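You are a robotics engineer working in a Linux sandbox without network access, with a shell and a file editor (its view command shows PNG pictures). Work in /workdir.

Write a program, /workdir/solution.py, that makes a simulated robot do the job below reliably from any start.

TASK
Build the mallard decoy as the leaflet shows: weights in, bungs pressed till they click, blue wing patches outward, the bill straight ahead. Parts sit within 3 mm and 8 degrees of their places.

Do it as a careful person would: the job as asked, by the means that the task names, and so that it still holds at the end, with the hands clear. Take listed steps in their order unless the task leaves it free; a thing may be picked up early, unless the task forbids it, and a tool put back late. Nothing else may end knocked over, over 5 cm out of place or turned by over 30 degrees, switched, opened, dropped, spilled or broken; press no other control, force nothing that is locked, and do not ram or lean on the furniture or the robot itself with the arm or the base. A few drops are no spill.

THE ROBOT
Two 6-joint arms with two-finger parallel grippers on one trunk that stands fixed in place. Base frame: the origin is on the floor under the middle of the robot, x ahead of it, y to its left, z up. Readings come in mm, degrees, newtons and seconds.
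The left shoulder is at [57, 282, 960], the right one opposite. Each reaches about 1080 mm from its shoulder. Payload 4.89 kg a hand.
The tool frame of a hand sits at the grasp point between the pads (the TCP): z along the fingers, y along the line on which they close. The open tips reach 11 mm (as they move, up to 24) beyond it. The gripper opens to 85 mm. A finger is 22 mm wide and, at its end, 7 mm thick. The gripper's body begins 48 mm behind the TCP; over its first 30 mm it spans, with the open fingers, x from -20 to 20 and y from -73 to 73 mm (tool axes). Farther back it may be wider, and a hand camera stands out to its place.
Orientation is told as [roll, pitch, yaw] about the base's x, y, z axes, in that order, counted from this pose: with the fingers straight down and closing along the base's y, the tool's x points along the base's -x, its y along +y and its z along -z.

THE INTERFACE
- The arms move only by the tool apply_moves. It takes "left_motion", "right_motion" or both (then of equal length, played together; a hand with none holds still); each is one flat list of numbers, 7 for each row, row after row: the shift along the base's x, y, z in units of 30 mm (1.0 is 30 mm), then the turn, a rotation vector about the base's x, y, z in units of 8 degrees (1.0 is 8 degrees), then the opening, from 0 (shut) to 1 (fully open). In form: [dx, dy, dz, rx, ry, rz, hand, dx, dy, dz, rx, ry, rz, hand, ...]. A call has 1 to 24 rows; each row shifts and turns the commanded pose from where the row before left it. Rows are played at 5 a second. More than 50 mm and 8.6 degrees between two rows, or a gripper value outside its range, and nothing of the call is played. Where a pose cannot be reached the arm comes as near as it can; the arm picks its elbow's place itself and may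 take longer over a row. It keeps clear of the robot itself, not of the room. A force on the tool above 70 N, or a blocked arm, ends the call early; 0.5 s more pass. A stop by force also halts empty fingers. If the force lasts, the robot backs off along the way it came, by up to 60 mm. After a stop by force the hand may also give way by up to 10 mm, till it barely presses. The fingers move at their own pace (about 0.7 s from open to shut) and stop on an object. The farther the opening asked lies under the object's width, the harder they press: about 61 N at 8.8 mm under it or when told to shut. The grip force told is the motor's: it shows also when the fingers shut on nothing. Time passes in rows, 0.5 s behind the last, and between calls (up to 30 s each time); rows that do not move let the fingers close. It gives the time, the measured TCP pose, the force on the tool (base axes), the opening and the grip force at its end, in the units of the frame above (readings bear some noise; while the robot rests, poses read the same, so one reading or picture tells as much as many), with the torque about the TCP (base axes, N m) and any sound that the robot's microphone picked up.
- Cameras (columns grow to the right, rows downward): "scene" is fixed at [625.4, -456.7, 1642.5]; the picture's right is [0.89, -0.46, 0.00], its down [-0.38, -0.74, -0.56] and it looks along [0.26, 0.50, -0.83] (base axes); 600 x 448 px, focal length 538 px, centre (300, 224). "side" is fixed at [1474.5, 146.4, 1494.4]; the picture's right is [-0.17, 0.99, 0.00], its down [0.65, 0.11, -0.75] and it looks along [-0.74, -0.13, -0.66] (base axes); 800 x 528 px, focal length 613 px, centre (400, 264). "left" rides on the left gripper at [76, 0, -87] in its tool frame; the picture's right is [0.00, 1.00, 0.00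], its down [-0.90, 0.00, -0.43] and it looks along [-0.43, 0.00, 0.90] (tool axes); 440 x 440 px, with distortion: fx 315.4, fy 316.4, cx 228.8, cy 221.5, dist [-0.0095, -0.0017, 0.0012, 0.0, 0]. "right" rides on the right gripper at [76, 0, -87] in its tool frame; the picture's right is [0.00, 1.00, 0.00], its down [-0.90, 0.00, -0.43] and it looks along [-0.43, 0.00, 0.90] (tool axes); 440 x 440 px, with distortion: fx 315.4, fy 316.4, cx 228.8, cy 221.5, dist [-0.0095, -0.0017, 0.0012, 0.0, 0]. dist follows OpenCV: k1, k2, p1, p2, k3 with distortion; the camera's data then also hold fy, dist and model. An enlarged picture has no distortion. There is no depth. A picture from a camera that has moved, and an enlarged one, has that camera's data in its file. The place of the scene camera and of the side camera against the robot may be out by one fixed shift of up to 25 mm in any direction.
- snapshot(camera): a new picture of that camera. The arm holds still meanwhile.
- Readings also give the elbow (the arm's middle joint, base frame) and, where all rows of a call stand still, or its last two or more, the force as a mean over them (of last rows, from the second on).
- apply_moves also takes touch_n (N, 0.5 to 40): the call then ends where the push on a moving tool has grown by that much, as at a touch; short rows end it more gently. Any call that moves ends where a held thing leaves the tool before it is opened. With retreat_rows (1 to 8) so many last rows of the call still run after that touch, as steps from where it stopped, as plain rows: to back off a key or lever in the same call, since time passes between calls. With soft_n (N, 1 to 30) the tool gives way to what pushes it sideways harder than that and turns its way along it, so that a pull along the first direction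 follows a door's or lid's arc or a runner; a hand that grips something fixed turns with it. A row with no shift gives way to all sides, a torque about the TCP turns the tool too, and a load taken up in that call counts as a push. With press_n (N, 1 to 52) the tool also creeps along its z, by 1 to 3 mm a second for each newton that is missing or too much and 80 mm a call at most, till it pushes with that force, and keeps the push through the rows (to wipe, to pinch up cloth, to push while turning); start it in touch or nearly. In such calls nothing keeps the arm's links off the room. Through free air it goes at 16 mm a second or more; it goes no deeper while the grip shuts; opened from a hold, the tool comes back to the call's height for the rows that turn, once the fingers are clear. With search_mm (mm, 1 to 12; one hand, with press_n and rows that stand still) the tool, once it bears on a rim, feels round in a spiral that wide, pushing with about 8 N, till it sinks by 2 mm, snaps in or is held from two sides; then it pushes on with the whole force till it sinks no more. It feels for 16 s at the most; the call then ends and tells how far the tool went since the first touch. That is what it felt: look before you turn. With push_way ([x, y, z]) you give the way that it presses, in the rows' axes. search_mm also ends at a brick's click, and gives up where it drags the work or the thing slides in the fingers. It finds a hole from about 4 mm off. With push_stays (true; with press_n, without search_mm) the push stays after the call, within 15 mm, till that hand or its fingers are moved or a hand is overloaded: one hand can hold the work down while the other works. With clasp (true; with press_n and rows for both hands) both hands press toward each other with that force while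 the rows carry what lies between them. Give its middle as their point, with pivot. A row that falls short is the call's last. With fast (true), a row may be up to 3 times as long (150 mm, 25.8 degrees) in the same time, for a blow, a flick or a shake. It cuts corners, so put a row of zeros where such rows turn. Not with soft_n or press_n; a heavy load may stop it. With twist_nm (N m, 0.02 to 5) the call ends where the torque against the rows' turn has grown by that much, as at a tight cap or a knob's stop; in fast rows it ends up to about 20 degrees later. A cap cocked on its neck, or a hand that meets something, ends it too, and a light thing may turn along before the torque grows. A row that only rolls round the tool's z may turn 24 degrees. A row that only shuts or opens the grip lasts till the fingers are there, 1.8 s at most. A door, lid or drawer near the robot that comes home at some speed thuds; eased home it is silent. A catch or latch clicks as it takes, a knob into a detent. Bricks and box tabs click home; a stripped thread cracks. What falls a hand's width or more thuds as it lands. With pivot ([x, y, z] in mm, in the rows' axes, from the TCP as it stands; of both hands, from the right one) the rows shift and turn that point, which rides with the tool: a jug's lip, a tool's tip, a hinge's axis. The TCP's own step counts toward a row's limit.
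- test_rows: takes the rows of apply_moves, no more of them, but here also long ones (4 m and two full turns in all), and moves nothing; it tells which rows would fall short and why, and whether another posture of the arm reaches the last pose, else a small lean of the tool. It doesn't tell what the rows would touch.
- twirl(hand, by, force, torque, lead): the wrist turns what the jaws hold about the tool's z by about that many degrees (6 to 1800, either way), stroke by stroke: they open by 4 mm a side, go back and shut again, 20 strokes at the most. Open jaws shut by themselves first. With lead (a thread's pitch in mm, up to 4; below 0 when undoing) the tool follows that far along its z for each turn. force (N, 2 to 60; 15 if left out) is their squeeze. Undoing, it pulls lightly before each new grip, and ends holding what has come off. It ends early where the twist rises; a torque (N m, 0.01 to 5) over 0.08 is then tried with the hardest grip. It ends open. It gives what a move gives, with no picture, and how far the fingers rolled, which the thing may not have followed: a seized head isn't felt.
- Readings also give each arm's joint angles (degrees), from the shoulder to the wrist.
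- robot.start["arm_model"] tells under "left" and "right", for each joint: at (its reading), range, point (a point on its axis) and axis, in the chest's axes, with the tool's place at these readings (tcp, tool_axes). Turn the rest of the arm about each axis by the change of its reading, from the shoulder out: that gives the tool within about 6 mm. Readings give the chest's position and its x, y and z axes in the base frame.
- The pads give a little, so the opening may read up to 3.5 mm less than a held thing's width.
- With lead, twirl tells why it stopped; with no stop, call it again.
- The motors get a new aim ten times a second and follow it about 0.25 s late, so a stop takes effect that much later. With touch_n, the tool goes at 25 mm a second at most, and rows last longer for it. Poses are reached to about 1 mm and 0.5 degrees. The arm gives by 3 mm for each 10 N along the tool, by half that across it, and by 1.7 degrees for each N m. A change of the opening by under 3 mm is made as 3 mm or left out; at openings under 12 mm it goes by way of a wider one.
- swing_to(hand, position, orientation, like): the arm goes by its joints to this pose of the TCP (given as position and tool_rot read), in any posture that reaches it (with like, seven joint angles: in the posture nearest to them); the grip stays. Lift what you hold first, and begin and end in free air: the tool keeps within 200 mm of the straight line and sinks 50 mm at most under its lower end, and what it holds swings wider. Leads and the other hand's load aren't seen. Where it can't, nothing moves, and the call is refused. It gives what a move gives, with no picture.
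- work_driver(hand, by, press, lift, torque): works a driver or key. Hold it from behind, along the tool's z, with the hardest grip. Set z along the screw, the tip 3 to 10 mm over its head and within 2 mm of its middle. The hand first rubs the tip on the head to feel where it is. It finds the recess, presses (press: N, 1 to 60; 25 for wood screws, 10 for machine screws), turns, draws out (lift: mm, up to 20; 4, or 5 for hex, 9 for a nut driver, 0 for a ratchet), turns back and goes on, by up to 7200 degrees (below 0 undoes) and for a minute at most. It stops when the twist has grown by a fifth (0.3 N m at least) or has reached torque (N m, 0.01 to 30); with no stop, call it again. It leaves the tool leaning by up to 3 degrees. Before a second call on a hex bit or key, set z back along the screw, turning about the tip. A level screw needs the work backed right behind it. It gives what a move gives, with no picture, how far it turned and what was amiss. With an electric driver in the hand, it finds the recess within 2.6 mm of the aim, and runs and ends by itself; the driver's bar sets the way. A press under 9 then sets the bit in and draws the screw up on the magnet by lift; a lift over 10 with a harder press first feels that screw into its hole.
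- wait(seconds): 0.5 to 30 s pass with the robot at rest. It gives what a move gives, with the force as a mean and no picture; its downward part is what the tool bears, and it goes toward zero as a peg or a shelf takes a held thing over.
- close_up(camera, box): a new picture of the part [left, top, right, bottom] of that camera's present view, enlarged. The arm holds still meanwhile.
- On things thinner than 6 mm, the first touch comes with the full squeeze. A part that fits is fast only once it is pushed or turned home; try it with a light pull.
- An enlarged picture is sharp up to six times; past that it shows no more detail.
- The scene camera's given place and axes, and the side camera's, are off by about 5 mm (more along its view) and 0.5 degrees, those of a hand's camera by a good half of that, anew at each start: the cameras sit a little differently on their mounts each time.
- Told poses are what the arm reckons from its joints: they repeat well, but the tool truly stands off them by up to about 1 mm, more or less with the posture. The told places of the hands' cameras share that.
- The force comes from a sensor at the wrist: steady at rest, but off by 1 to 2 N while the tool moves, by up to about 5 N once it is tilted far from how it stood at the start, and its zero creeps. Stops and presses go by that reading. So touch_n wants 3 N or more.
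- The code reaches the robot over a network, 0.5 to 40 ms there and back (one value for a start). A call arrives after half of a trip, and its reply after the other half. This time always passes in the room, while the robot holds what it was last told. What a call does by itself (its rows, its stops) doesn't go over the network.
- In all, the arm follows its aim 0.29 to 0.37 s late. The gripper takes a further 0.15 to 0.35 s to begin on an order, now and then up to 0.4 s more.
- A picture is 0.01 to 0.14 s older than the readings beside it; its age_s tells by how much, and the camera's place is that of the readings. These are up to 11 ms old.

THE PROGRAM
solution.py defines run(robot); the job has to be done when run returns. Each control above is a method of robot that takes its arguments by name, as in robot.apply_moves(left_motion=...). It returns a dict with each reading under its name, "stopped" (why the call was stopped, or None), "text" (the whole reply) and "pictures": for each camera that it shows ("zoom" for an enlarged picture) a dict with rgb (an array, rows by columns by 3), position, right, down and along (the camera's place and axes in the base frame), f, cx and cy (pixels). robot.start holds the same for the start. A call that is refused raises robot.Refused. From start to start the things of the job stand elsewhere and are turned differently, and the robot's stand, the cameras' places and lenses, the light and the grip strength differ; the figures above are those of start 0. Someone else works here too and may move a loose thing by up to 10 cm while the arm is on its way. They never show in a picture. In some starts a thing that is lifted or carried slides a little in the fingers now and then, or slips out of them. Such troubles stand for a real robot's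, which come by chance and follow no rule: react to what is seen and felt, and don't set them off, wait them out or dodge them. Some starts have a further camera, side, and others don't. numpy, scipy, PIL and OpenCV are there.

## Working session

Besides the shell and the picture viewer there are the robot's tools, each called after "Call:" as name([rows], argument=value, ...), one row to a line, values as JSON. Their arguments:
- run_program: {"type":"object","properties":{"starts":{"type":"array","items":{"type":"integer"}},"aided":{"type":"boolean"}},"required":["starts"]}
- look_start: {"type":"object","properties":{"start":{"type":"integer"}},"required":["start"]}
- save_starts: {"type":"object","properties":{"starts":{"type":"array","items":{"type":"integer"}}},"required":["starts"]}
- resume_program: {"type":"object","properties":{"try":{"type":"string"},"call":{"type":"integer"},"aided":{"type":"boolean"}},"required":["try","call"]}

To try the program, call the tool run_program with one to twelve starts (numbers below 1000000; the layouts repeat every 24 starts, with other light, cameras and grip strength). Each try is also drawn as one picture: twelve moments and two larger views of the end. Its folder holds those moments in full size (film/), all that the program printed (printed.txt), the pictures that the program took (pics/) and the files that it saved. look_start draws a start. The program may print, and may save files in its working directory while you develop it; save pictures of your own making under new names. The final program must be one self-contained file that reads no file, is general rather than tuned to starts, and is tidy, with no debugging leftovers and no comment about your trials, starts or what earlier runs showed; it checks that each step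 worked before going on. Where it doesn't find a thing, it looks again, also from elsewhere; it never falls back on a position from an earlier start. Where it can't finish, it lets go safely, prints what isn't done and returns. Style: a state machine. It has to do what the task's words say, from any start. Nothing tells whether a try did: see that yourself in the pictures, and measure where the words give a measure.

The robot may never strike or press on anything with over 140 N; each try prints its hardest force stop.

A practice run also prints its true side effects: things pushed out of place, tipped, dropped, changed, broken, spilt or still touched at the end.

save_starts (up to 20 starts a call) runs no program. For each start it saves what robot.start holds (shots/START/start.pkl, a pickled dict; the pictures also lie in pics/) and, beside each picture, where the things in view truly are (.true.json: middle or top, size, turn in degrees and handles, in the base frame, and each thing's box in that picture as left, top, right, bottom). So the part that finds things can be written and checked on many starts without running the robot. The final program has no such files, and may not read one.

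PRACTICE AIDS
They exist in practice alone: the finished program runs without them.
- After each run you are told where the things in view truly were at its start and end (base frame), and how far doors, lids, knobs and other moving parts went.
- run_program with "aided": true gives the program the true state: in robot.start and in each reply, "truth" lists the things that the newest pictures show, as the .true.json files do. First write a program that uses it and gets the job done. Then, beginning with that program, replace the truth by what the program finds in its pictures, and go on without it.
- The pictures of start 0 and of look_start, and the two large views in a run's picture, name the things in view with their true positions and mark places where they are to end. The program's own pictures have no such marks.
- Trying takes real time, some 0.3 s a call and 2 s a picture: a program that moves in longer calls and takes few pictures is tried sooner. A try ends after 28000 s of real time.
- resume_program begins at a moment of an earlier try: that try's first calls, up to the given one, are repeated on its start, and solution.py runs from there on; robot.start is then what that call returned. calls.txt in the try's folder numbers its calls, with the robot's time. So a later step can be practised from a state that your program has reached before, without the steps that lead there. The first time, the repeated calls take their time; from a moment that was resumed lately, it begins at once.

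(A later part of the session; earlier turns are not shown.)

View /workdir/runs/016_start3/film.png

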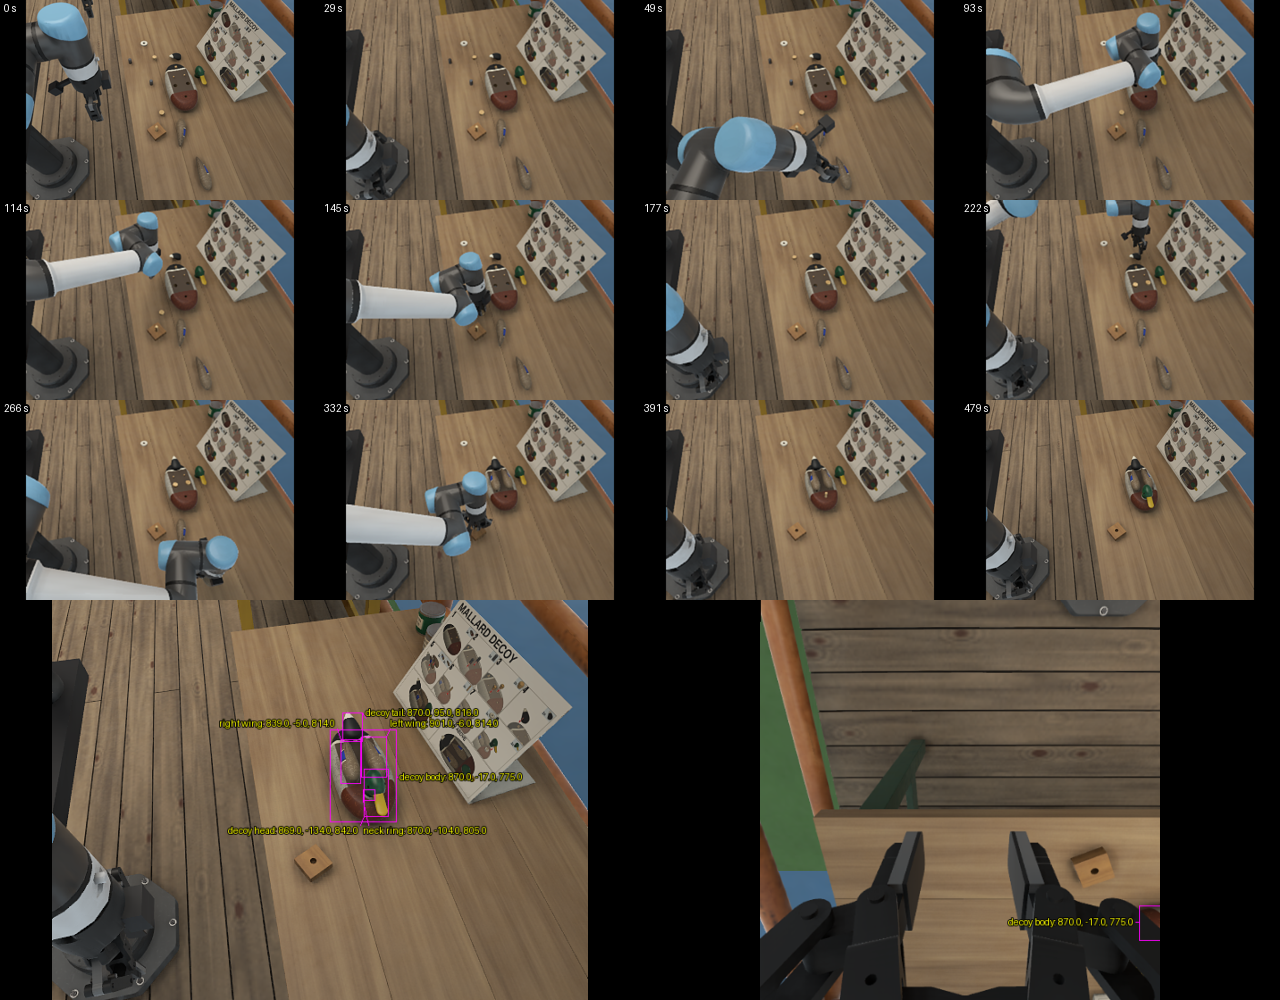

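```bash
cd /workdir && head -150 runs/016_start3/printed.txt | cut -c1-220
```

```text
== CALIBRATE weight   [call 0 t 0 cpu 2]
    calibrated 0.99 [-3.34 -0.71 -0.76 -0.07 -0.06  0.05]
    calibrated 1.00 [ 0.66  1.2  -3.81 -0.03  0.12  0.13]
== SURVEY weight   [call 16 t 12.5 cpu 2]
    #0 survey
    #1 survey
    #2 survey
    #3 survey
    #4 survey
    #5 survey
    #6 survey
    #7 survey
    body found q 0.89 support 0.77 n 1044 at [868.72 -17.54 740.12   0.     0.   -90.1 ] from [868.1  -17.38 738.09   0.     0.   -89.9 ]
    leaflet q 0.70 support 0.72 n 172 at [1168.86   74.46  740.12   -0.      0.      7.62] from [1165.     84.13  740.12    0.      0.      7.79]
    found dowel block q 0.83 s 8137 at [ 706.85 -224.37  750.12] tilt 0 True
    found head q 0.78 s 11257 at [988.57  24.98 771.97] tilt 0 True
    found right wing q 0.72 s 9552 at [ 813.72 -248.24  753.49] tilt 0 True
    found tail q 0.89 s 8252 at [899.   204.45 755.62] tilt 0 True
    found left wing q 0.83 s 7565 at [ 849.51 -433.73  753.49] tilt 0 True
    found ring q 0.79 s 2524 at [749.51 358.19 744.62] tilt 0 True
    found bung q 0.96 s 1555 at [ 748.72 -137.98  749.62] tilt 0 True
    found bung q 0.95 s 1416 at [785.33 222.94 749.62] tilt 0 True
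    found weight q 0.74 s 440 at [648.55 220.42 755.12] tilt 0 True
    found weight q 0.69 s 338 at [734.03  48.41 755.12] tilt 0 True
    TRUTH body d2 t0/0 | dowel block d2 t0/0 | dowel d2 t0/0 | head d3 t0/0 | right wing d1 t0/0 | tail d2 t0/0 | left wing d2 t0/0 | ring d3 t0/0 | bung d2 t0/0 | bung d3 t0/0 | weight d3 t0/0 | weight d2 t0/0
== PLAN weight   [call 37 t 60.6 cpu 13]
    plan right Errand.SEAT cost 0.7 part [648.55 220.42 740.12   0.     0.    89.19] grip [ -1.81   0.    42.47   0.   -10.     0.  ]
== FETCH weight   [call 37 t 60.6 cpu 14]
    #8 fetch: 0.94 n 222 [ 0.5  -2.71 -0.19  0.02 -0.01 -0.  ]
== GRASP weight   [call 40 t 80.7 cpu 14]
    at grasp: off [ 0.55 -0.25 -0.1  -0.02 -0.29 -0.21] force [-0.8  0.1  0.2] None
    shut: 17.2 of 17.5 force [-0.5  0.1  0.2] [ 0.55 -0.25 -0.1  -0.02 -0.29 -0.21]
== CARRY weight   [call 43 t 87.3 cpu 14]
    load 0.5: 0.98 n 173 [-0.03 -0.26  0.31  0.04 -0.36 -0.06]
    #9 load
    carry Errand.SEAT cost 0.2
== ALIGN weight   [call 45 t 93.2 cpu 15]
    load 0.5: 0.88 n 80 [-0.07  0.05  0.05 -0.03 -0.72 -0.02]
    #10 load
    #11 body 4: 0.92 n 531 [-0.83  1.11 -0.29 -0.    0.    0.08] z 739.8
    align off 29.97 0.81
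    load 0.5: 0.87 n 145 [ 0.1  -0.06 -0.18  0.24  0.46 -0.07]
    #12 load
    #13 body 1: 0.97 n 204 [-0.    0.09  0.27 -0.   -0.    0.  ] z 740.1
    align off 0.73 0.36
== SEAT weight   [call 48 t 95.4 cpu 15]
    over: [  0.24   0.36   2.41  -0.42   0.16 120.05]
    seat: None height -13.89 want -12.0 F [-0.4  0.  -0.3]
    load 0.5: 0.92 n 90 [ 0.1  -0.    0.06 -0.03  0.31  0.02]
    #14 load
    seated at [  0.44   0.31 -14.09  -0.75   0.43 120.02]
== CHECK weight   [call 53 t 102.3 cpu 16]
    #15 body 1.5: 0.96 n 354 [-0.13 -0.11 -0.19 -0.   -0.    0.04] z 739.9
    #16 seated: 0.18 n 94 [-0.09 -0.33 28.11  0.24 -0.05 -0.  ]
    bore: 0.21
== PLAN weight   [call 54 t 102.3 cpu 16]
    plan right Errand.SEAT cost 0.3 part [734.03  48.41 740.01   0.     0.    32.69] grip [-0.    0.   41.73  0.    0.    0.  ]
== FETCH weight   [call 54 t 102.3 cpu 16]
    #17 fetch: 0.92 n 220 [ 1.51 -1.31 -0.17  0.02  0.02  0.  ]
== GRASP weight   [call 56 t 106.9 cpu 17]
    at grasp: off [-0.14 -0.1  -0.23  0.12  0.18  0.19] force [-0.3 -0.1 -0.1] None
    shut: 17.2 of 17.5 force [ 0.  -0.3  0.1] [-0.09 -0.19 -0.33  0.12  0.18  0.19]
== CARRY weight   [call 59 t 113.7 cpu 17]
    load 0.5: 0.95 n 170 [-0.13 -0.15 -0.17 -0.21 -0.4  -0.04]
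    #18 load
    carry Errand.SEAT cost 0.0
== ALIGN weight   [call 62 t 120.5 cpu 17]
    load 0.5: 0.92 n 77 [-0.07  0.02  0.15 -0.12 -0.7  -0.  ]
    #19 load
    #20 body 4: 0.91 n 583 [ 0.27 -0.45  0.09  0.    0.   -0.09] z 740.0
    align off 29.50 0.80
    load 0.5: 0.89 n 142 [ 0.09  0.   -0.08  0.08  0.72 -0.01]
    #21 load
    #22 body 1: 0.97 n 165 [ 0.05  0.24  0.2  -0.   -0.   -0.07] z 740.2
    align off 0.80 0.57
== SEAT weight   [call 65 t 122.4 cpu 18]
    over: [   0.14    0.29    3.75    0.17    0.02 -104.61]
    seat: None height -14.65 want -12.0 F [-0.4 -0.2 -0.4]
    load 0.5: 0.84 n 94 [ 0.03  0.02  0.01  0.01  0.19 -0.01]
    load 3: 0.82 n 96 [ 0.46  0.02 -0.33  0.03  1.32  0.17]
    load 6: 0.82 n 96 [ 0.51  0.03 -0.4   0.02  1.39  0.18]
    #23 load
    seated at [   0.14    0.35  -14.56   -0.1     0.46 -104.59]
== CHECK weight   [call 70 t 129.7 cpu 18]
    #24 body 1.5: 0.95 n 331 [ 0.17 -0.04 -0.11 -0.    0.    0.12] z 740.1
    #25 seated: 0.18 n 98 [-0.12 -0.16 29.63  0.15 -0.12 -0.  ]
    bore: 0.16
== PLAN weight   [call 71 t 129.7 cpu 18]
    plan right Errand.SEAT cost 1.6 part [ 748.72 -137.98  740.09    0.      0.    -47.15] grip [ -2.47   0.    35.72   0.   -10.     0.  ]
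== FETCH bung   [call 71 t 129.7 cpu 19]
    #26 fetch: 0.88 n 383 [ 0.19  1.43  0.14 -0.01 -0.01 -0.  ]
== GRASP bung   [call 74 t 139.7 cpu 20]
    at grasp: off [-0.49  0.39  0.64  0.12 -0.09  0.15] force [ 0.2 -0.4  0.8] None
    shut: 23.6 of 23.8 force [ 0.4 -0.3  1. ] [-0.49  0.39  0.64  0.12 -0.09  0.15]
== CARRY bung   [call 77 t 146.4 cpu 20]
    load 0.5: 0.95 n 315 [ 0.19  0.34  0.4  -0.04 -0.23  0.08]
    #27 load
    carry Errand.SEAT cost 0.8
== ALIGN bung   [call 79 t 150.9 cpu 20]
    load 0.5: 0.81 n 164 [-0.12  0.1   0.11 -0.43  0.17  0.21]
    load 3: 0.83 n 165 [-0.43  0.07  0.59 -0.96  0.1   0.25]
    load 6: 0.83 n 166 [-0.46  0.06  0.63 -1.04  0.09  0.33]
    #28 load
    #29 body 4: 0.93 n 518 [-0.27  0.21 -0.14 -0.    0.    0.  ] z 740.0
    align off 29.68 1.06
    load 0.5: 0.94 n 310 [ 0.17 -0.06 -0.17  0.61 -0.04 -0.29]
    #30 load
    #31 body 1: 0.96 n 202 [-0.15  0.12  0.29  0.    0.    0.04] z 740.2
    align off 0.58 0.89
== SEAT bung   [call 82 t 153.2 cpu 21]
    over: [  0.54  -0.2    2.51   0.19  -0.17 119.73]
    seat: stopped in row 5 (right hand): the force on the tool changed by as much as was asked; the commanded pose now lies on the row's line, as far along as the tool got height -2.99 want -9.0 F [-0.3 -0.3  0.2]
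    press 12: F [ 0.3 -0.9 11.1] z 832.4 above floor inf None
      ~~ heard: snap
    press 24: F [-2.4 -1.8 23.4] z 827.6 above floor inf None
    press 32: F [-1.8 -0.8 31.6] z 827.5 above floor inf None
    seated at [  0.3   -0.4   -9.18   0.45  -0.45 119.71]
== CHECK bung   [call 91 t 169.9 cpu 21]
    #32 body 1.5: 0.96 n 339 [ 0.15 -0.08  0.05 -0.    0.   -0.08] z 740.3
    #33 seated: 0.85 n 231 [ 0.3  -0.33  0.97  0.27 -0.08 -0.  ]
== PLAN bung   [call 92 t 169.9 cpu 21]
== PLAN bung   [call 92 t 169.9 cpu 21]
    plan left Errand.SEAT cost 0.8 part [785.33 222.94 740.1   -0.    -0.   -91.73] grip [-1.2   0.   35.41  0.   -5.    0.  ]
== FETCH bung   [call 92 t 169.9 cpu 22]
    #34 fetch: 0.91 n 380 [-0.33  1.5  -0.5   0.01  0.01 -0.  ]
== GRASP bung   [call 96 t 184.4 cpu 22]
    at grasp: off [-0.3  -0.26  0.43 -0.08 -0.11  0.17] force [0.1 0.3 0.5] None
    shut: 24.0 of 23.8 force [-0.2  0.3  0.8] [-0.31 -0.26  0.33 -0.08 -0.11  0.17]
== CARRY bung   [call 99 t 191.3 cpu 23]
    load 0.5: 0.91 n 319 [-0.03 -0.25  0.43 -0.06 -0.14 -0.14]
    #35 load
    carry Errand.SEAT cost 0.2
== ALIGN bung   [call 101 t 195.9 cpu 23]
    load 0.5: 0.79 n 169 [-0.01 -0.07 -0.05  0.12 -0.28 -0.04]
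    load 3: 0.81 n 170 [ 0.01 -0.06 -0.06  0.26 -0.44 -0.35]
    load 6: 0.81 n 170 [ 0.01 -0.06 -0.07  0.25 -0.44 -0.67]
    #36 load
    #37 body 4: 0.97 n 428 [ 0.34 -0.45 -0.83  0.    0.    0.11] z 739.5
    align off 30.23 0.55
    load 0.5: 0.92 n 314 [ 0.11  0.08 -0.12  0.04  0.23  0.13]
    #38 load
    #39 body 1: 0.98 n 168 [-0.01 -0.26  0.    0.    0.   -0.15] z 739.5
    align off 0.52 0.21
== SEAT bung   [call 104 t 198.2 cpu 24]
    over: [-0.55 -0.23  2.85 -0.2   0.16 59.63]
    seat: stopped in row 5 (left hand): the force on the tool changed by as much as was asked; the commanded pose now lies on the row's line, as far along as the tool got height -2.65 want -9.0 F [0.2 0.3 0.1]
    press 12: F [ 0.2  0.5 11.4] z 832.0 above floor inf None
    press 24: F [-2.3 -0.2 22.5] z 830.2 above floor inf None
      ~~ heard: snap
    press 32: F [-1.8  1.6 31.2] z 825.6 above floor inf None
```

```bash
cd /workdir && ls runs/016_start3 && ls dev && du -sh runs && df -h . | tail -1
```

```text
calls.txt
film
film.png
pics
printed.txt
records.pkl
solution.py
states.pkl
aid.py
base.py
body.res
body2.res
build.sh
common3.py
data.py
e1.py
e2.py
e3.py
e4.py
fbody.py
fbody2.py
ffing.py
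fhead.py
fing.res
fitlib.py
fround.py
ftail.py
ftail2.py
fwing.py
head.res
hooks.py
lib.py
m9.res
mont.py
resume.sh
show.py
sub.py
tail.res
tail2.res
truth.py
vz.py
wing.res
x1.py
x2.py
1.3G	runs
/dev/vda        252G  2.8G   79G   4% /
```

Call:
run_program(starts=[0,1,2,4,5,6], aided=true)

```text
start 0: the program ran to its end; ended at 589 s after 307 calls; force stops 0; side effects: none; picture: runs/017_start0/film.png
truly, at the start (base frame, mm): decoy body middle [875.0, 189.0, 775.0], turned 91.0 degrees; ballast weight middle [677.0, 354.0, 755.0], turned -16.0 degrees; left wing middle [698.0, -175.0, 754.0], turned 131.0 degrees; ballast weight middle [703.0, -5.0, 755.0], turned -172.0 degrees; right wing middle [865.0, -175.0, 754.0], turned -73.0 degrees; decoy tail middle [845.0, 388.0, 756.0], turned -117.0 degrees; neck dowel middle [716.0, -67.0, 771.0], turned -89.0 degrees; neck ring middle [757.0, 139.0, 744.0], turned -79.0 degrees; decoy head middle [1043.0, -207.0, 772.0], turned -60.0 degrees; wooden bung middle [897.0, -31.0, 749.0], turned 9.0 degrees; wooden bung middle [655.0, 145.0, 749.0], turned -42.0 degrees; dowel block middle [716.0, -67.0, 750.0], turned -89.0 degrees
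truly, at the end (base frame, mm): decoy body middle [875.0, 190.0, 775.0], turned 91.0 degrees; ballast weight middle [905.0, 206.0, 775.0], turned 176.0 degrees; left wing middle [844.0, 178.0, 814.0], turned 91.0 degrees; ballast weight middle [843.0, 205.0, 775.0], turned 176.0 degrees; right wing middle [906.0, 179.0, 814.0], turned 91.0 degrees; decoy tail middle [877.0, 78.0, 816.0], turned 91.0 degrees; neck dowel middle [873.0, 277.0, 804.0], turned 164.0 degrees; neck ring middle [873.0, 278.0, 805.0], turned 145.0 degrees; decoy head middle [873.0, 307.0, 842.0], turned 91.0 degrees; wooden bung middle [905.0, 206.0, 802.0], turned -12.0 degrees; wooden bung middle [844.0, 205.0, 802.0], turned -53.0 degrees
all 281 t 531.5 cpu 63]
    plan left Errand.SEAT cost 0.2 part [680.89  79.59 739.91   0.     0.    -0.02] grip [ 8.5  -0.01 44.44  0.    0.    0.  ]
== FETCH head   [call 281 t 531.5 cpu 65]
    #110 fetch: 0.95 n 233 [ 0.1   0.57 -0.02  0.05  0.03  1.12]
== GRASP head   [call 285 t 545.1 cpu 65]
    at grasp: off [ 0.03 -0.87 -0.17  0.15  0.07  0.29] force [0.4 0.9 0.6] None
    shut: 44.8 of 44.1 force [0.4 0.9 0.5] [-0.07 -0.87 -0.67  0.25  0.07  0.29]
== CARRY head   [call 288 t 552.7 cpu 65]
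    load 0.5: 0.90 n 198 [ 0.02 -0.82  0.15 -0.25  0.   -0.09]
    #111 load
    carry Errand.SEAT cost 0.0
== ALIGN head   [call 291 t 559.6 cpu 66]
    load 0.5: 0.83 n 181 [ 0.   -0.11  0.18 -0.1  -0.32 -0.14]
    load 3: 0.80 n 182 [-0.32 -0.07  0.43 -0.12  0.36 -0.11]
    load 6: 0.83 n 181 [-0.01 -0.12  0.22 -0.14 -0.36 -0.12]
    #112 load
    #113 body 4: 0.95 n 174 [-0.15  0.51  0.01  0.    0.    0.25] z 740.0
    align off 29.48 0.56
    load 0.5: 0.89 n 191 [-0.04  0.01 -0.02 -0.03  0.15  0.1 ]
    #114 load
    #115 body 1: 0.98 n 135 [-0.01  0.03  0.2   0.    0.   -0.06] z 740.2
    align off 0.39 0.23
== SEAT head   [call 294 t 561.7 cpu 67]
    over: [ 0.12 -0.15 31.51 -0.07  0.06 -0.17]
    seat: None height 8.71 want 9.0 F [-1.3  0.4  5. ]
    load 0.5: 0.92 n 136 [ 0.1   0.04 -0.1  -0.07  0.48 -0.12]
    #116 load
    seated at [-0.29  0.    8.71 -0.04  0.52 -0.08]
== CHECK head   [call 299 t 570.0 cpu 67]
    #117 body 1.5: 0.97 n 164 [ 0.14  0.07  0.07  0.   -0.   -0.01] z 740.2
    #118 seated: 0.84 n 116 [-0.22 -0.03  0.31 -0.03 -0.21 -0.28]
== PLAN head   [call 300 t 570.0 cpu 68]
== PLAN head   [call 300 t 570.0 cpu 68]
== INSPECT head   [call 300 t 570.0 cpu 68]
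    look around [np.float64(16.3), np.float64(17.6)]
    #119 body 2: 0.98 n 322 [-0.26 -0.36 -0.36  0.    0.   -0.12] z 739.9
    #120 seated: 0.95 n 130 [ 0.46 -0.86  0.49 -0.05  0.16 -0.8 ]
    #121 seated: 0.89 n 128 [ 0.37  0.05  0.35 -0.18 -0.01 -0.21]
    #122 seated: 0.90 n 102 [-0.15 -0.02  0.04  0.03 -0.19  0.22]
    #123 seated: 0.78 n 80 [-0.36 -0.01 -0.2   0.05 -0.17  1.18]
    #124 body 2: 0.89 n 290 [ 0.1   0.58 -0.71  0.   -0.    0.28] z 739.2
    #125 seated: 0.89 n 55 [ 0.22 -0.11 -0.77 -0.01 -0.06 -0.46]
    #126 seated: 0.85 n 116 [ 0.2  -0.01 -0.09 -0.18  0.25 -0.36]
    #127 seated: 0.83 n 117 [-0.28 -0.26  0.43 -0.04  0.14 -0.21]
    #128 seated: 0.89 n 170 [ 0.03 -0.74 -0.38  0.63  0.34  0.2 ]
== FINISH head   [call 305 t 581.5 cpu 69]
The decoy is built.

start 1: the program ran to its end; ended at 529 s after 274 calls; force stops 0; side effects: none; picture: runs/017_start1/film.png
truly, at the start (base frame, mm): decoy body middle [913.0, -126.0, 775.0], turned -98.0 degrees; ballast weight middle [799.0, 168.0, 755.0], turned 77.0 degrees; left wing middle [703.0, -425.0, 754.0], turned 163.0 degrees; ballast weight middle [772.0, -28.0, 755.0], turned 0.0 degrees; right wing middle [833.0, -486.0, 754.0], turned -66.0 degrees; decoy tail middle [937.0, 153.0, 756.0], turned -2.0 degrees; neck dowel middle [741.0, -275.0, 771.0], turned -83.0 degrees; neck ring middle [694.0, -58.0, 744.0], turned -44.0 degrees; decoy head middle [855.0, -346.0, 772.0], turned 7.0 degrees; wooden bung middle [766.0, -146.0, 749.0], turned -87.0 degrees; wooden bung middle [671.0, 158.0, 749.0], turned 54.0 degrees
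truly, at the end (base frame, mm): decoy body middle [913.0, -126.0, 775.0], turned -98.0 degrees; ballast weight middle [880.0, -136.0, 775.0], turned -5.0 degrees; left wing middle [946.0, -119.0, 814.0], turned -98.0 degrees; ballast weight middle [941.0, -145.0, 775.0], turned 6.0 degrees; right wing middle [883.0, -110.0, 814.0], turned -99.0 degrees; decoy tail middle [929.0, -15.0, 816.0], turned -98.0 degrees; neck dowel middle [900.0, -212.0, 804.0], turned -86.0 degrees; neck ring middle [900.0, -213.0, 805.0], turned -142.0 degrees; decoy head middle [895.0, -242.0, 842.0], turned -98.0 degrees; wooden bung middle [880.0, -137.0, 802.0], turned 115.0 degrees; wooden bung middle [941.0, -146.0, 802.0], turned 10.0 degrees
 t 468.3 cpu 45]
    plan right Errand.SEAT cost 0.2 part [ 825.09 -347.63  741.48    0.      0.      6.23] grip [ 8.5  -0.01 44.44  0.    0.    0.  ]
== FETCH head   [call 249 t 468.3 cpu 48]
    #95 fetch: 0.93 n 229 [ 0.26 -1.74 -0.24 -0.04 -0.13  0.4 ]
== GRASP head   [call 252 t 478.9 cpu 48]
    at grasp: off [-0.28  0.5  -0.3  -0.14 -0.27  0.03] force [-0.1  0.4  0.8] None
    shut: 45.0 of 44.1 force [-0.5  0.4  3.4] [-0.3   0.6  -0.8  -0.04 -0.27  0.03]
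== CARRY head   [call 255 t 486.3 cpu 48]
    load 0.5: 0.93 n 215 [-0.04  0.53  0.62 -0.16 -0.08  0.07]
    #96 load
    carry Errand.SEAT cost 0.0
== ALIGN head   [call 257 t 492.4 cpu 49]
    load 0.5: 0.77 n 195 [-0.14 -0.01 -0.1  -0.03  0.07  0.  ]
    load 3: 0.77 n 197 [-0.16  0.05  0.18  0.15 -0.15  0.03]
    load 6: 0.82 n 196 [-0.15  0.05  0.14  0.04 -0.13  0.03]
    #97 load
    #98 body 4: 0.91 n 177 [-0.16  0.2   0.01  0.    0.    0.14] z 741.4
    align off 29.51 0.28
    load 0.5: 0.88 n 207 [ 0.02  0.06  0.17 -0.01 -0.11  0.04]
    #99 load
    #100 body 1: 0.90 n 134 [ 0.08  0.04 -0.    0.    0.    0.12] z 741.4
    align off 0.84 0.35
== SEAT head   [call 260 t 494.7 cpu 50]
    over: [ 0.09  0.14 30.9  -0.05  0.05  0.19]
    seat: None height 8.80 want 9.0 F [-1.1 -0.1  3.4]
    load 0.5: 0.88 n 154 [ 0.25  0.01 -0.05  0.05 -0.15 -0.06]
    #101 load
    seated at [-0.01 -0.02  8.87 -0.05 -0.08  0.24]
== CHECK head   [call 265 t 502.3 cpu 50]
    #102 body 1.5: 0.91 n 161 [ 0.1   0.12  0.03  0.    0.   -0.06] z 741.4
    #103 seated: 0.79 n 109 [ 0.11 -0.04  0.1   0.17 -0.08  0.25]
== PLAN head   [call 266 t 502.3 cpu 50]
== PLAN head   [call 266 t 502.3 cpu 50]
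== INSPECT head   [call 266 t 502.3 cpu 50]
    look around [np.float64(17.2), np.float64(17.4)]
    #104 body 2: 0.87 n 278 [-0.52  0.92 -1.21  0.    0.    0.33] z 740.2
    #105 seated: 0.71 n 154 [-0.48  0.52 -0.21 -0.29  0.63  0.4 ]
    #106 seated: 0.90 n 107 [-0.03  0.38  0.29 -0.02 -0.21 -0.38]
    #107 seated: 0.93 n 126 [ 0.13 -0.42  0.27  0.5  -0.1  -0.4 ]
    #108 seated: 0.79 n 53 [ 0.26 -0.44 -0.    0.25  0.18  0.49]
    #109 body 2: 0.92 n 246 [-0.22 -0.59 -0.48 -0.    0.   -0.04] z 739.7
    #110 seated: 0.79 n 81 [-0.1  -0.02 -0.24 -0.41  0.36 -0.64]
    #111 seated: 0.76 n 85 [ 0.14  0.31  0.54 -0.03 -0.07  0.04]
    #112 seated: 0.98 n 124 [-0.04 -0.12  0.03 -0.03  0.1  -0.  ]
    #113 seated: 0.79 n 121 [ 0.65  0.04 -0.34  0.17 -0.2   0.38]
== FINISH head   [call 272 t 522.0 cpu 52]
The decoy is built.

start 2: the program ran to its end; ended at 565 s after 279 calls; force stops 0; side effects: none; picture: runs/017_start2/film.png
truly, at the start (base frame, mm): decoy body middle [867.0, 105.0, 775.0], turned -81.0 degrees; ballast weight middle [672.0, 100.0, 755.0], turned -47.0 degrees; left wing middle [790.0, -268.0, 754.0], turned 149.0 degrees; ballast weight middle [693.0, 259.0, 755.0], turned 5.0 degrees; right wing middle [907.0, -145.0, 754.0], turned 10.0 degrees; decoy tail middle [795.0, 383.0, 756.0], turned -109.0 degrees; neck dowel middle [680.0, 3.0, 771.0], turned -74.0 degrees; neck ring middle [1022.0, 228.0, 744.0], turned -177.0 degrees; decoy head middle [1087.0, -187.0, 772.0], turned 19.0 degrees; wooden bung middle [752.0, 306.0, 749.0], turned -32.0 degrees; wooden bung middle [917.0, 359.0, 749.0], turned 84.0 degrees; dowel block middle [680.0, 3.0, 750.0], turned -74.0 degrees
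truly, at the end (base frame, mm): decoy body middle [866.0, 105.0, 775.0], turned -81.0 degrees; ballast weight middle [899.0, 94.0, 775.0], turned 71.0 degrees; left wing middle [895.0, 120.0, 814.0], turned -81.0 degrees; ballast weight middle [838.0, 84.0, 775.0], turned 81.0 degrees; right wing middle [834.0, 111.0, 814.0], turned -81.0 degrees; decoy tail middle [849.0, 216.0, 816.0], turned -82.0 degrees; neck dowel middle [879.0, 19.0, 804.0], turned -158.0 degrees; neck ring middle [879.0, 18.0, 805.0], turned 113.0 degrees; decoy head middle [884.0, -10.0, 842.0], turned -81.0 degrees; wooden bung middle [899.0, 94.0, 802.0], turned -26.0 degrees; wooden bung middle [838.0, 85.0, 802.0], turned 89.0 degrees
  0.02] force [-0.5 -2.3  1.7] None
    shut: 44.8 of 44.1 force [-0.8 -1.6  4.4] [-0.59  0.68 -1.15  0.01  0.03  0.02]
== CARRY head   [call 261 t 527.3 cpu 52]
    load 0.5: 0.83 n 203 [0.02 0.6  0.13 0.74 0.05 0.37]
    load 3: 0.82 n 202 [0.02 0.47 0.12 1.65 0.04 0.85]
    load 6: 0.84 n 201 [-0.01  0.56  0.15  1.24  0.13  0.6 ]
    #96 load
    carry Errand.SEAT cost 0.7
== ALIGN head   [call 264 t 538.5 cpu 53]
    load 0.5: 0.72 n 194 [ 0.13 -0.02  0.02  0.25 -0.3   0.1 ]
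    load 3: 0.72 n 195 [ 0.21 -0.06 -0.18  0.19 -0.5   0.12]
    load 6: 0.75 n 195 [ 0.2  -0.21 -0.23  0.9  -0.47  0.59]
    #97 load
    #98 body 4: 0.77 n 167 [-0.2   0.14 -0.31  0.    0.    0.17] z 740.3
    align off 49.25 0.72
    load 0.5: 0.78 n 204 [-0.1  -0.   -0.1  -0.26  0.3  -0.16]
    load 3: 0.79 n 203 [ 0.57  0.06 -0.18 -0.08 -1.35  0.01]
    load 6: 0.81 n 204 [ 0.53  0.2  -0.26 -1.15 -1.15 -0.8 ]
    #99 load
    #100 body 1: 0.93 n 61 [ 0.12 -0.21 -0.05 -0.   -0.    0.06] z 740.3
    align off 0.57 0.93
== SEAT head   [call 267 t 541.2 cpu 54]
    over: [-0.18  0.19 30.59  0.09 -0.22  0.14]
    seat: None height 8.99 want 9.0 F [-1.  -0.3  4. ]
    load 0.5: 0.80 n 202 [-0.17  0.05 -0.22  0.02  0.29 -0.05]
    load 3: 0.82 n 201 [ 0.83  0.03 -1.    0.03 -2.01  0.03]
    load 6: 0.80 n 200 [ 0.03 -0.06 -0.41  0.83 -0.13  0.41]
    #101 load
    seated at [ 0.21  0.29  9.02  0.09 -0.49  0.2 ]
== CHECK head   [call 272 t 550.0 cpu 55]
    #102 body 1.5: 0.67 n 84 [ 0.4   0.03 -0.06  0.   -0.    0.  ] z 740.2
    #103 seated: 0.91 n 185 [ 0.14  0.12  1.12  0.07 -0.24  0.18]
== PLAN head   [call 273 t 550.0 cpu 55]
== PLAN head   [call 273 t 550.0 cpu 55]
== INSPECT head   [call 273 t 550.0 cpu 55]
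    look around [np.float64(15.8), np.float64(18.7)]
    #104 body 2: 0.83 n 342 [ 0.37  0.27 -0.24  0.   -0.    0.15] z 740.0
    #105 seated: 0.86 n 76 [ 0.02  0.35 -0.24 -0.01 -0.04  0.55]
    #106 seated: 0.80 n 105 [ 0.41  0.09  0.16 -0.08  0.44  0.14]
    #107 seated: 0.87 n 138 [0.24 0.51 0.44 0.06 0.44 0.24]
    #108 seated: 0.89 n 148 [-0.5   0.46 -0.76 -0.01  0.01 -0.55]
    #109 body 2: 0.90 n 294 [ 0.77  0.14 -0.33  0.    0.    0.04] z 739.6
    #110 seated: 0.59 n 160 [-0.14  0.64  0.52 -0.54 -0.31  0.18]
    #111 seated: 0.87 n 138 [ 0.34 -0.08  0.84 -0.38 -0.22 -0.03]
    #112 seated: 0.88 n 114 [ 0.27  0.77  0.54 -0.01 -0.21  0.75]
    #113 seated: 0.83 n 65 [ 0.12 -0.2  -0.11  0.45 -0.08 -0.01]
== FINISH head   [call 277 t 557.8 cpu 57]
The decoy is built.

start 4: the program ran to its end; ended at 550 s after 281 calls; force stops 0; side effects: none; picture: runs/017_start4/film.png
truly, at the start (base frame, mm): decoy body middle [915.0, -84.0, 775.0], turned -65.0 degrees; ballast weight middle [755.0, 126.0, 755.0], turned -115.0 degrees; left wing middle [738.0, -407.0, 754.0], turned 10.0 degrees; ballast weight middle [815.0, 205.0, 755.0], turned 53.0 degrees; right wing middle [836.0, -278.0, 754.0], turned 1.0 degrees; decoy tail middle [993.0, 151.0, 756.0], turned -60.0 degrees; neck dowel middle [668.0, -118.0, 771.0], turned -95.0 degrees; neck ring middle [726.0, 20.0, 744.0], turned -34.0 degrees; decoy head middle [964.0, -391.0, 772.0], turned -12.0 degrees; wooden bung middle [763.0, 234.0, 749.0], turned -102.0 degrees; wooden bung middle [797.0, 337.0, 749.0], turned 72.0 degrees; dowel block middle [668.0, -118.0, 750.0], turned -95.0 degrees
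truly, at the end (base frame, mm): decoy body middle [915.0, -84.0, 775.0], turned -65.0 degrees; ballast weight middle [950.0, -86.0, 775.0], turned -99.0 degrees; left wing middle [938.0, -60.0, 814.0], turned -65.0 degrees; ballast weight middle [894.0, -111.0, 775.0], turned 97.0 degrees; right wing middle [882.0, -87.0, 814.0], turned -66.0 degrees; decoy tail middle [868.0, 17.0, 816.0], turned -65.0 degrees; neck dowel middle [953.0, -163.0, 804.0], turned -5.0 degrees; neck ring middle [953.0, -163.0, 805.0], turned -19.0 degrees; decoy head middle [966.0, -190.0, 842.0], turned -65.0 degrees; wooden bung middle [950.0, -85.0, 802.0], turned -117.0 degrees; wooden bung middle [894.0, -111.0, 802.0], turned -103.0 degrees
 0.02] force [ 0.6 -0.7  2.1] None
    shut: 44.5 of 44.4 force [ 0.5 -0.8  4.2] [ 0.71  0.68  0.03  0.02 -0.29  0.01]
== CARRY head   [call 260 t 502.1 cpu 57]
    load 0.5: 0.85 n 152 [0.22 0.49 0.27 0.07 0.31 0.17]
    load 3: 0.86 n 150 [0.12 0.46 0.38 0.34 0.65 0.5 ]
    load 6: 0.89 n 148 [0.13 0.48 0.36 0.22 0.66 0.31]
    #108 load
    carry Errand.SEAT cost 2.4
== ALIGN head   [call 262 t 507.2 cpu 58]
    load 0.5: 0.66 n 137 [-0.1   0.   -0.05  0.    0.01  0.09]
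    load 3: 0.76 n 135 [-0.65 -0.01  0.55 -0.22  2.12  0.1 ]
    load 6: 0.76 n 137 [-0.69 -0.04  0.61 -0.16  2.3   0.25]
    #109 load
    #110 body 4: 0.64 n 204 [ 0.35 -0.99 -0.14  0.    0.    0.36] z 739.3
    align off 29.80 2.38
    load 0.5: 0.82 n 141 [ 0.12 -0.06  0.01 -0.01 -0.22 -0.01]
    load 3: 0.81 n 144 [ 0.35 -0.   -0.28 -0.18 -1.   -0.4 ]
    load 6: 0.79 n 139 [ 0.38  0.13 -0.38 -0.39 -0.91 -0.9 ]
    #111 load
    #112 body 1: 0.83 n 105 [-0.17 -0.01  0.38  0.   -0.    0.01] z 739.7
    align off 0.98 0.82
== SEAT head   [call 265 t 509.5 cpu 59]
    over: [ 0.78 -0.21 30.78 -0.23 -0.57  0.02]
    seat: None height 9.68 want 9.0 F [ 0.5 -0.8  5.7]
    load 0.5: 0.78 n 95 [-0.06  0.05 -0.02  0.03  0.24 -0.03]
    load 3: 0.81 n 93 [ 0.18  0.07 -0.25  0.5   1.32  0.04]
    load 6: 0.76 n 96 [-0.04  0.1  -0.02  0.04  2.36 -0.5 ]
    #113 load
    seated at [ 0.52  0.58  9.76 -0.18 -0.25  0.06]
== CHECK head   [call 270 t 518.4 cpu 59]
    #114 body 1.5: 0.83 n 116 [-0.07 -0.63  0.2   0.   -0.   -0.3 ] z 739.9
    #115 seated: 0.73 n 143 [ 0.06  0.8  -0.24 -0.52 -0.38  0.08]
== PLAN head   [call 271 t 518.4 cpu 60]
== PLAN head   [call 271 t 518.4 cpu 60]
== INSPECT head   [call 271 t 518.4 cpu 60]
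    look around [np.float64(17.3), np.float64(17.4)]
    #116 body 2: 0.97 n 305 [ 0.26  0.68 -0.16  0.    0.   -0.01] z 739.7
    #117 seated: 0.76 n 155 [-0.08  0.84 -0.45 -0.27  0.81  0.65]
    #118 seated: 0.92 n 110 [-0.08 -0.63  0.02 -0.03 -0.3  -0.65]
    #119 seated: 0.90 n 159 [ 0.02 -0.19  0.98  0.22 -0.01 -0.37]
    #120 seated: 0.72 n 60 [ 0.23  0.34  0.38 -0.37  0.07  1.54]
    #121 body 2: 0.86 n 259 [-0.33 -1.03 -0.03 -0.    0.   -0.26] z 739.7
    #122 seated: 0.84 n 94 [ 0.34  0.22 -0.3  -0.49  0.44  0.26]
    #123 seated: 0.63 n 89 [-0.36  0.03  0.17 -0.09  0.22 -1.72]
    #124 seated: 0.96 n 132 [ 0.59 -0.03  0.02 -0.22  0.13 -0.07]
    #125 seated: 0.77 n 86 [ 0.33  0.55  1.01 -0.42  0.02  0.04]
== FINISH head   [call 279 t 541.8 cpu 61]
The decoy is built.

start 5: the program ran to its end; ended at 463 s after 244 calls; force stops 0; side effects: none; picture: runs/017_start5/film.png
truly, at the start (base frame, mm): decoy body middle [854.0, 1.0, 775.0], turned -94.0 degrees; ballast weight middle [776.0, 363.0, 755.0], turned -20.0 degrees; left wing middle [724.0, -391.0, 754.0], turned 14.0 degrees; ballast weight middle [967.0, 152.0, 755.0], turned 119.0 degrees; right wing middle [872.0, -260.0, 754.0], turned 85.0 degrees; decoy tail middle [874.0, 205.0, 756.0], turned -162.0 degrees; neck dowel middle [702.0, -149.0, 771.0], turned -91.0 degrees; neck ring middle [728.0, 182.0, 744.0], turned -139.0 degrees; decoy head middle [682.0, -236.0, 772.0], turned -157.0 degrees; wooden bung middle [876.0, 283.0, 749.0], turned -153.0 degrees; wooden bung middle [965.0, 202.0, 749.0], turned 54.0 degrees; dowel block middle [702.0, -149.0, 750.0], turned -91.0 degrees
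truly, at the end (base frame, mm): decoy body middle [854.0, 1.0, 775.0], turned -94.0 degrees; ballast weight middle [883.0, -17.0, 775.0], turned 68.0 degrees; left wing middle [886.0, 10.0, 814.0], turned -94.0 degrees; ballast weight middle [822.0, -13.0, 775.0], turned 130.0 degrees; right wing middle [824.0, 15.0, 814.0], turned -94.0 degrees; decoy tail middle [862.0, 113.0, 816.0], turned -94.0 degrees; neck dowel middle [848.0, -86.0, 804.0], turned -95.0 degrees; neck ring middle [848.0, -86.0, 805.0], turned 108.0 degrees; decoy head middle [845.0, -116.0, 842.0], turned -95.0 degrees; wooden bung middle [883.0, -17.0, 802.0], turned 42.0 degrees; wooden bung middle [822.0, -12.0, 802.0], turned 59.0 degrees
 -0.29 -0.28  0.03]
== CARRY head   [call 222 t 411.9 cpu 42]
    load 0.5: 0.79 n 206 [0.23 0.01 0.15 0.05 0.16 0.11]
    load 3: 0.82 n 206 [ 0.29  0.04  0.17 -0.12 -0.04  0.06]
    load 6: 0.82 n 206 [ 0.29  0.04  0.17 -0.09 -0.06  0.07]
    #92 load
    carry Errand.SEAT cost 0.0
== ALIGN head   [call 224 t 417.2 cpu 43]
    load 0.5: 0.81 n 200 [ 0.05 -0.07 -0.09 -0.02  0.02  0.03]
    load 3: 0.79 n 203 [ 0.1  -0.13 -0.34 -0.15 -0.27  0.07]
    load 6: 0.80 n 202 [ 0.1  -0.16 -0.36 -0.01 -0.3   0.12]
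    #93 load
    #94 body 4: 0.86 n 146 [-1.03  0.98 -0.96 -0.    0.   -0.11] z 738.9
    align off 51.54 0.20
    load 0.5: 0.87 n 205 [ 0.03  0.06 -0.02  0.01  0.31  0.03]
    #95 load
    #96 body 1: 0.95 n 82 [ 0.59 -1.39  0.17 -0.    0.   -0.1 ] z 739.1
    align off 1.34 0.47
== SEAT head   [call 227 t 419.9 cpu 44]
    over: [ 0.45  0.   30.59 -0.07  0.03  0.16]
    seat: stopped in row 9 (right hand): the force on the tool changed by as much as was asked; the commanded pose now lies on the row's line, as far along as the tool got height 10.39 want 9.0 F [-0.4 -1.6  1.2]
    press 12: F [ 0.3 -2.6 11.9] z 855.4 above floor inf None
    load 0.5: 0.83 n 205 [ 0.05  0.02 -0.27 -0.03 -0.   -0.03]
    load 3: 0.84 n 206 [ 0.05 -0.02 -0.32  0.09 -0.02  0.01]
    load 6: 0.82 n 205 [ 0.07  0.01 -0.33 -0.06 -0.08 -0.02]
    #97 load
    seated at [ 0.39  0.25 10.61 -0.19  0.07  0.18]
== CHECK head   [call 234 t 432.7 cpu 44]
    #98 body 1.5: 0.91 n 109 [0.23 0.19 0.37 0.   0.   0.26] z 739.5
    #99 seated: 0.88 n 201 [ 0.12  0.1   1.53 -0.05  0.3  -0.11]
== PLAN head   [call 235 t 432.7 cpu 45]
== PLAN head   [call 235 t 432.7 cpu 45]
== INSPECT head   [call 235 t 432.7 cpu 45]
    look around [np.float64(16.5), np.float64(16.9)]
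    #100 body 2: 0.98 n 305 [ 0.6   0.84 -0.24  0.   -0.    0.05] z 739.2
    #101 seated: 0.81 n 156 [-0.71  0.82  0.27 -0.21  0.32  0.46]
    #102 seated: 0.95 n 110 [ 0.04  0.35  0.32 -0.1  -0.11 -0.33]
    #103 seated: 0.94 n 122 [-0.25  0.22  0.14  0.19 -0.16  0.1 ]
    #104 seated: 0.79 n 53 [-0.12  0.21 -0.52 -0.01 -0.01 -0.63]
    #105 body 2: 0.88 n 301 [-0.6  -0.07  0.2   0.    0.   -0.01] z 739.4
    #106 seated: 0.87 n 63 [-0.04  0.43  0.19 -0.14 -0.03 -0.17]
    #107 seated: 0.94 n 89 [ 0.19  0.43  0.3  -0.1   0.14 -0.12]
    #108 seated: 0.91 n 124 [-0.17  0.35  0.54 -0.01  0.02  0.46]
    #109 seated: 0.88 n 171 [-0.16  0.58 -0.11 -0.29  0.14 -0.69]
== FINISH head   [call 242 t 453.2 cpu 47]
The decoy is built.

start 6: the program ran to its end; ended at 946 s after 406 calls; force stops 0; side effects: none; picture: runs/017_start6/film.png
truly, at the start (base frame, mm): decoy body middle [906.0, 92.0, 775.0], turned 92.0 degrees; ballast weight middle [753.0, 366.0, 755.0], turned -61.0 degrees; left wing middle [713.0, -280.0, 754.0], turned 80.0 degrees; ballast weight middle [830.0, 326.0, 755.0], turned 23.0 degrees; right wing middle [809.0, -283.0, 754.0], turned -83.0 degrees; decoy tail middle [730.0, 94.0, 756.0], turned 60.0 degrees; neck dowel middle [778.0, -132.0, 771.0], turned -83.0 degrees; neck ring middle [665.0, 299.0, 744.0], turned 151.0 degrees; decoy head middle [947.0, -214.0, 772.0], turned -21.0 degrees; wooden bung middle [786.0, 235.0, 749.0], turned -67.0 degrees; wooden bung middle [951.0, 283.0, 749.0], turned 92.0 degrees; dowel block middle [778.0, -132.0, 750.0], turned -83.0 degrees
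truly, at the end (base frame, mm): decoy body middle [906.0, 92.0, 775.0], turned 92.0 degrees; ballast weight middle [795.0, 304.0, 749.0], turned -72.0 degrees; left wing middle [713.0, -280.0, 754.0], turned 80.0 degrees; ballast weight middle [752.0, -4.0, 755.0], turned -19.0 degrees; right wing middle [809.0, -283.0, 754.0], turned -83.0 degrees; decoy tail middle [730.0, 94.0, 756.0], turned 60.0 degrees; neck dowel middle [778.0, -132.0, 771.0], turned -83.0 degrees; neck ring middle [665.0, 299.0, 744.0], turned 151.0 degrees; decoy head middle [947.0, -214.0, 772.0], turned -21.0 degrees; wooden bung middle [786.0, 235.0, 749.0], turned -67.0 degrees; wooden bung middle [951.0, 283.0, 749.0], turned 92.0 degrees
(1.2), np.float64(0.6)]
    #142 body 3: 0.33 n 529 [ 0.96  1.55  0.34 -0.    0.    0.28] z 748.9
    look around [np.float64(1.4), np.float64(1.1)]
    #143 body 3: 0.33 n 394 [ 0.31  3.71 -0.52  0.    0.    0.01] z 748.1
== PLAN weight   [call 356 t 821.3 cpu 145]
== EXAMINE weight   [call 356 t 821.3 cpu 145]
    look around [np.float64(7.6), np.float64(12.6)]
    #144 examine wide
    #145 examine close
    #146 examine wide
    #147 examine close
    #148 examine wide
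    #149 examine close
    examined: 0.50
== SURVEY weight   [call 367 t 843.1 cpu 147]
    #150 survey
    #151 survey
    #152 survey
    #153 survey
    #154 survey
    #155 survey
    #156 survey
    #157 survey
    body found q 0.84 support 0.75 n 1446 at [905.26  92.87 748.94   0.     0.    91.81] from [904.9   90.57 748.54   0.     0.    91.11]
    found dowel block q 0.81 s 8374 at [ 778.76 -133.56  758.54] tilt 0 True
    found head q 0.75 s 20594 at [ 945.24 -214.42  773.71] tilt 160 True
    found right wing q 0.79 s 9292 at [ 810.05 -284.4   761.92] tilt 0 True
    found left wing q 0.81 s 7207 at [ 718.29 -281.4   763.78] tilt 3 True
    found tail q 0.79 s 4232 at [731.34  93.62 764.04] tilt 0 True
    found ring q 0.80 s 2194 at [666.17 300.13 755.93] tilt 173 True
    found bung q 0.84 s 2113 at [785.95 233.55 762.6 ] tilt 154 True
    found bung q 0.78 s 2042 at [951.11 282.64 762.29] tilt 158 True
    found weight q 0.92 s 981 at [794.57 304.87 760.43] tilt 101 True
    found weight q 0.57 s 715 at [752.34  -4.38 763.89] tilt 178 True
    TRUTH body d10 t0/0 | dowel block d9 t0/0 | dowel d9 t0/0 | head d2 t0/160 | right wing d8 t0/0 | left wing d11 t0/3 | tail d8 t0/0 | ring d12 t0/173 | bung d14 t0/154 | bung d13 t0/158 | weight d11 t90/101 | weight d9 t0/178
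== PEER weight   [call 389 t 893.8 cpu 162]
    look around [np.float64(1.2), np.float64(0.8)]
    #158 body 3: 0.39 n 535 [ 0.35 -0.33 -1.84 -0.    0.    0.07] z 747.1
    look around [np.float64(1.3), np.float64(0.8)]
    #159 body 3: 0.36 n 388 [-0.32  2.65 -0.88  0.    0.   -0.33] z 748.1
== PLAN weight   [call 393 t 914.1 cpu 163]
== EXAMINE weight   [call 393 t 914.1 cpu 163]
    look around [np.float64(7.6), np.float64(12.8)]
    #160 examine wide
    #161 examine close
    #162 examine wide
    #163 examine close
    #164 examine wide
    #165 examine close
    examined: 0.45
== GIVE_UP weight   [call 404 t 936.0 cpu 165]
Not done: weight, weight, bung, bung, tail, left wing, right wing, dowel, ring, head
```

```bash
cd /workdir && head -90 runs/017_start6/printed.txt | cut -c1-200 | grep -v survey$
```

```text
== CALIBRATE weight   [call 0 t 0 cpu 1]
    calibrated 0.58 [ 0.  0.  0.  0. -0. -0.]
    calibrated 0.59 [ 0.  0. -0.  0. -0.  0.]
    calibrated 0.99 [ 0.11  0.98 -3.66 -0.09  0.08  0.02]
== SURVEY weight   [call 25 t 21.1 cpu 2]
    body found q 0.89 support 0.60 n 1111 at [906.55  91.09 748.54  -0.     0.    91.79] from [905.55  90.91 747.45   0.     0.    91.49]
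    leaflet q 0.64 support 0.89 n 166 at [1159.    -21.19  748.54    0.     -0.     -4.18] from [1156.78  -27.06  748.54    0.      0.     -1.55]
    found dowel block q 0.79 s 7660 at [ 778.08 -133.1   758.54] tilt 0 True
    found head q 0.73 s 10920 at [ 944.2  -215.32  780.39] tilt 0 True
    found right wing q 0.80 s 10395 at [ 810.27 -282.61  761.92] tilt 0 True
    found left wing q 0.79 s 9598 at [ 716.32 -281.9   761.92] tilt 0 True
    found tail q 0.80 s 7585 at [732.22  92.24 764.04] tilt 0 True
    found bung q 0.93 s 1333 at [785.45 233.89 758.04] tilt 0 True
    found bung q 0.92 s 1217 at [950.53 281.98 758.04] tilt 0 True
    found ring q 0.67 s 1071 at [664.86 297.6  753.04] tilt 0 True
    found weight q 0.76 s 640 at [751.29 366.84 763.54] tilt 0 True
    found weight q 0.71 s 563 at [830.05 325.06 763.54] tilt 0 True
    TRUTH body d10 t0/0 | dowel block d9 t0/0 | dowel d9 t0/0 | head d9 t0/0 | right wing d8 t0/0 | left wing d9 t0/0 | tail d9 t0/0 | bung d9 t0/0 | bung d9 t0/0 | ring d9 t0/0 | weight d9 t0/0 | wei
== PLAN weight   [call 46 t 69.2 cpu 13]
    plan left Errand.SEAT cost 0.3 part [751.29 366.84 748.54   0.     0.    31.52] grip [-0.    0.   41.73  0.    0.    0.  ]
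== FETCH weight   [call 46 t 69.2 cpu 14]
    #8 fetch: 0.91 n 220 [-1.67 -1.41 -0.14  0.04 -0.01 -0.  ]
== GRASP weight   [call 50 t 92.4 cpu 15]
    at grasp: off [-0.3  -0.23 -0.77 -0.06 -0.39  0.02] force [ 0.2 -0.2  0.5] None
    shut: 0.0 of 17.5 force [-0.3  0.2  6.2] [-0.68 -0.58 -3.67  0.04 -0.39  0.02]
== PLAN weight   [call 54 t 101.2 cpu 15]
== EXAMINE weight   [call 54 t 101.2 cpu 15]
    look around [np.float64(7.5), np.float64(22.0)]
    #9 examine wide
    #10 examine close
    #11 examine wide
    #12 examine close
    #13 examine wide
    #14 examine close
    examined: 0.34
== SURVEY weight   [call 64 t 116.5 cpu 17]
    body found q 0.86 support 0.74 n 1447 at [905.21  92.85 749.22   0.     0.    91.82] from [904.7   91.27 748.54   0.     0.    91.97]
    found dowel block q 0.76 s 7426 at [ 779.07 -132.33  758.54] tilt 0 True
    found weight q 0.82 s 626 at [755.91 358.53 764.79] tilt 170 True
    TRUTH body d10 t0/0 | dowel block d9 t0/0 | dowel d9 t0/0 | head d9 t0/0 | right wing d8 t0/0 | left wing d9 t0/0 | tail d9 t0/0 | bung d9 t0/0 | bung d9 t0/0 | ring d9 t0/0 | weight d9 t0/0 | wei
== PEER weight   [call 84 t 159.1 cpu 24]
    look around [np.float64(1.2), np.float64(0.8)]
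    #23 body 3: 0.33 n 531 [ 0.4  -0.23 -0.46 -0.    0.   -0.1 ] z 748.8
    look around [np.float64(1.4), np.float64(0.8)]
    #24 body 3: 0.34 n 386 [-0.32  2.83 -0.57  0.   -0.   -0.37] z 748.6
== PLAN weight   [call 88 t 171.4 cpu 25]
== EXAMINE weight   [call 88 t 171.4 cpu 25]
    look around [np.float64(7.1), np.float64(16.6)]
    #25 examine wide
    #26 examine close
    #27 examine wide
    #28 examine close
    #29 examine wide
    #30 examine close
    examined: 0.57 n 661 at [758.01 360.44 755.7 ] tilt 3
    TRUTH weight d1 t0/3
== PLAN weight   [call 99 t 192.2 cpu 27]
    plan left Errand.SEAT cost 0.3 part [830.05 325.06 748.54   0.     0.   139.35] grip [-0.    0.   41.73  0.    0.    0.  ]
== FETCH weight   [call 99 t 192.2 cpu 29]
    #31 fetch: 0.91 n 220 [-2.11 -0.91  0.08  0.03  0.02  0.  ]
== GRASP weight   [call 102 t 205.3 cpu 29]
    at grasp: off [ 0.44  0.28  0.05 -0.07  0.08  0.25] force [-0.1  0.5  0.8] None
      !! stopped: stopped in row 1 (left hand): the held thing left the tool; the commanded pose is now the measured one
    shut: 0.0 of 17.5 force [-0.7 -0.5  2.1] [ 0.95  0.11 -3.85 -0.17  0.08  0.25]
== PLAN weight   [call 106 t 213.8 cpu 29]
== EXAMINE weight   [call 106 t 213.8 cpu 29]
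    look around [np.float64(5.7), np.float64(20.6)]
    #32 examine wide
    #33 examine close
    #34 examine wide
    #35 examine close
    #36 examine wide
    #37 examine close
    examined: 0.59 n 665 at [829.82 323.88 755.36] tilt 2
```

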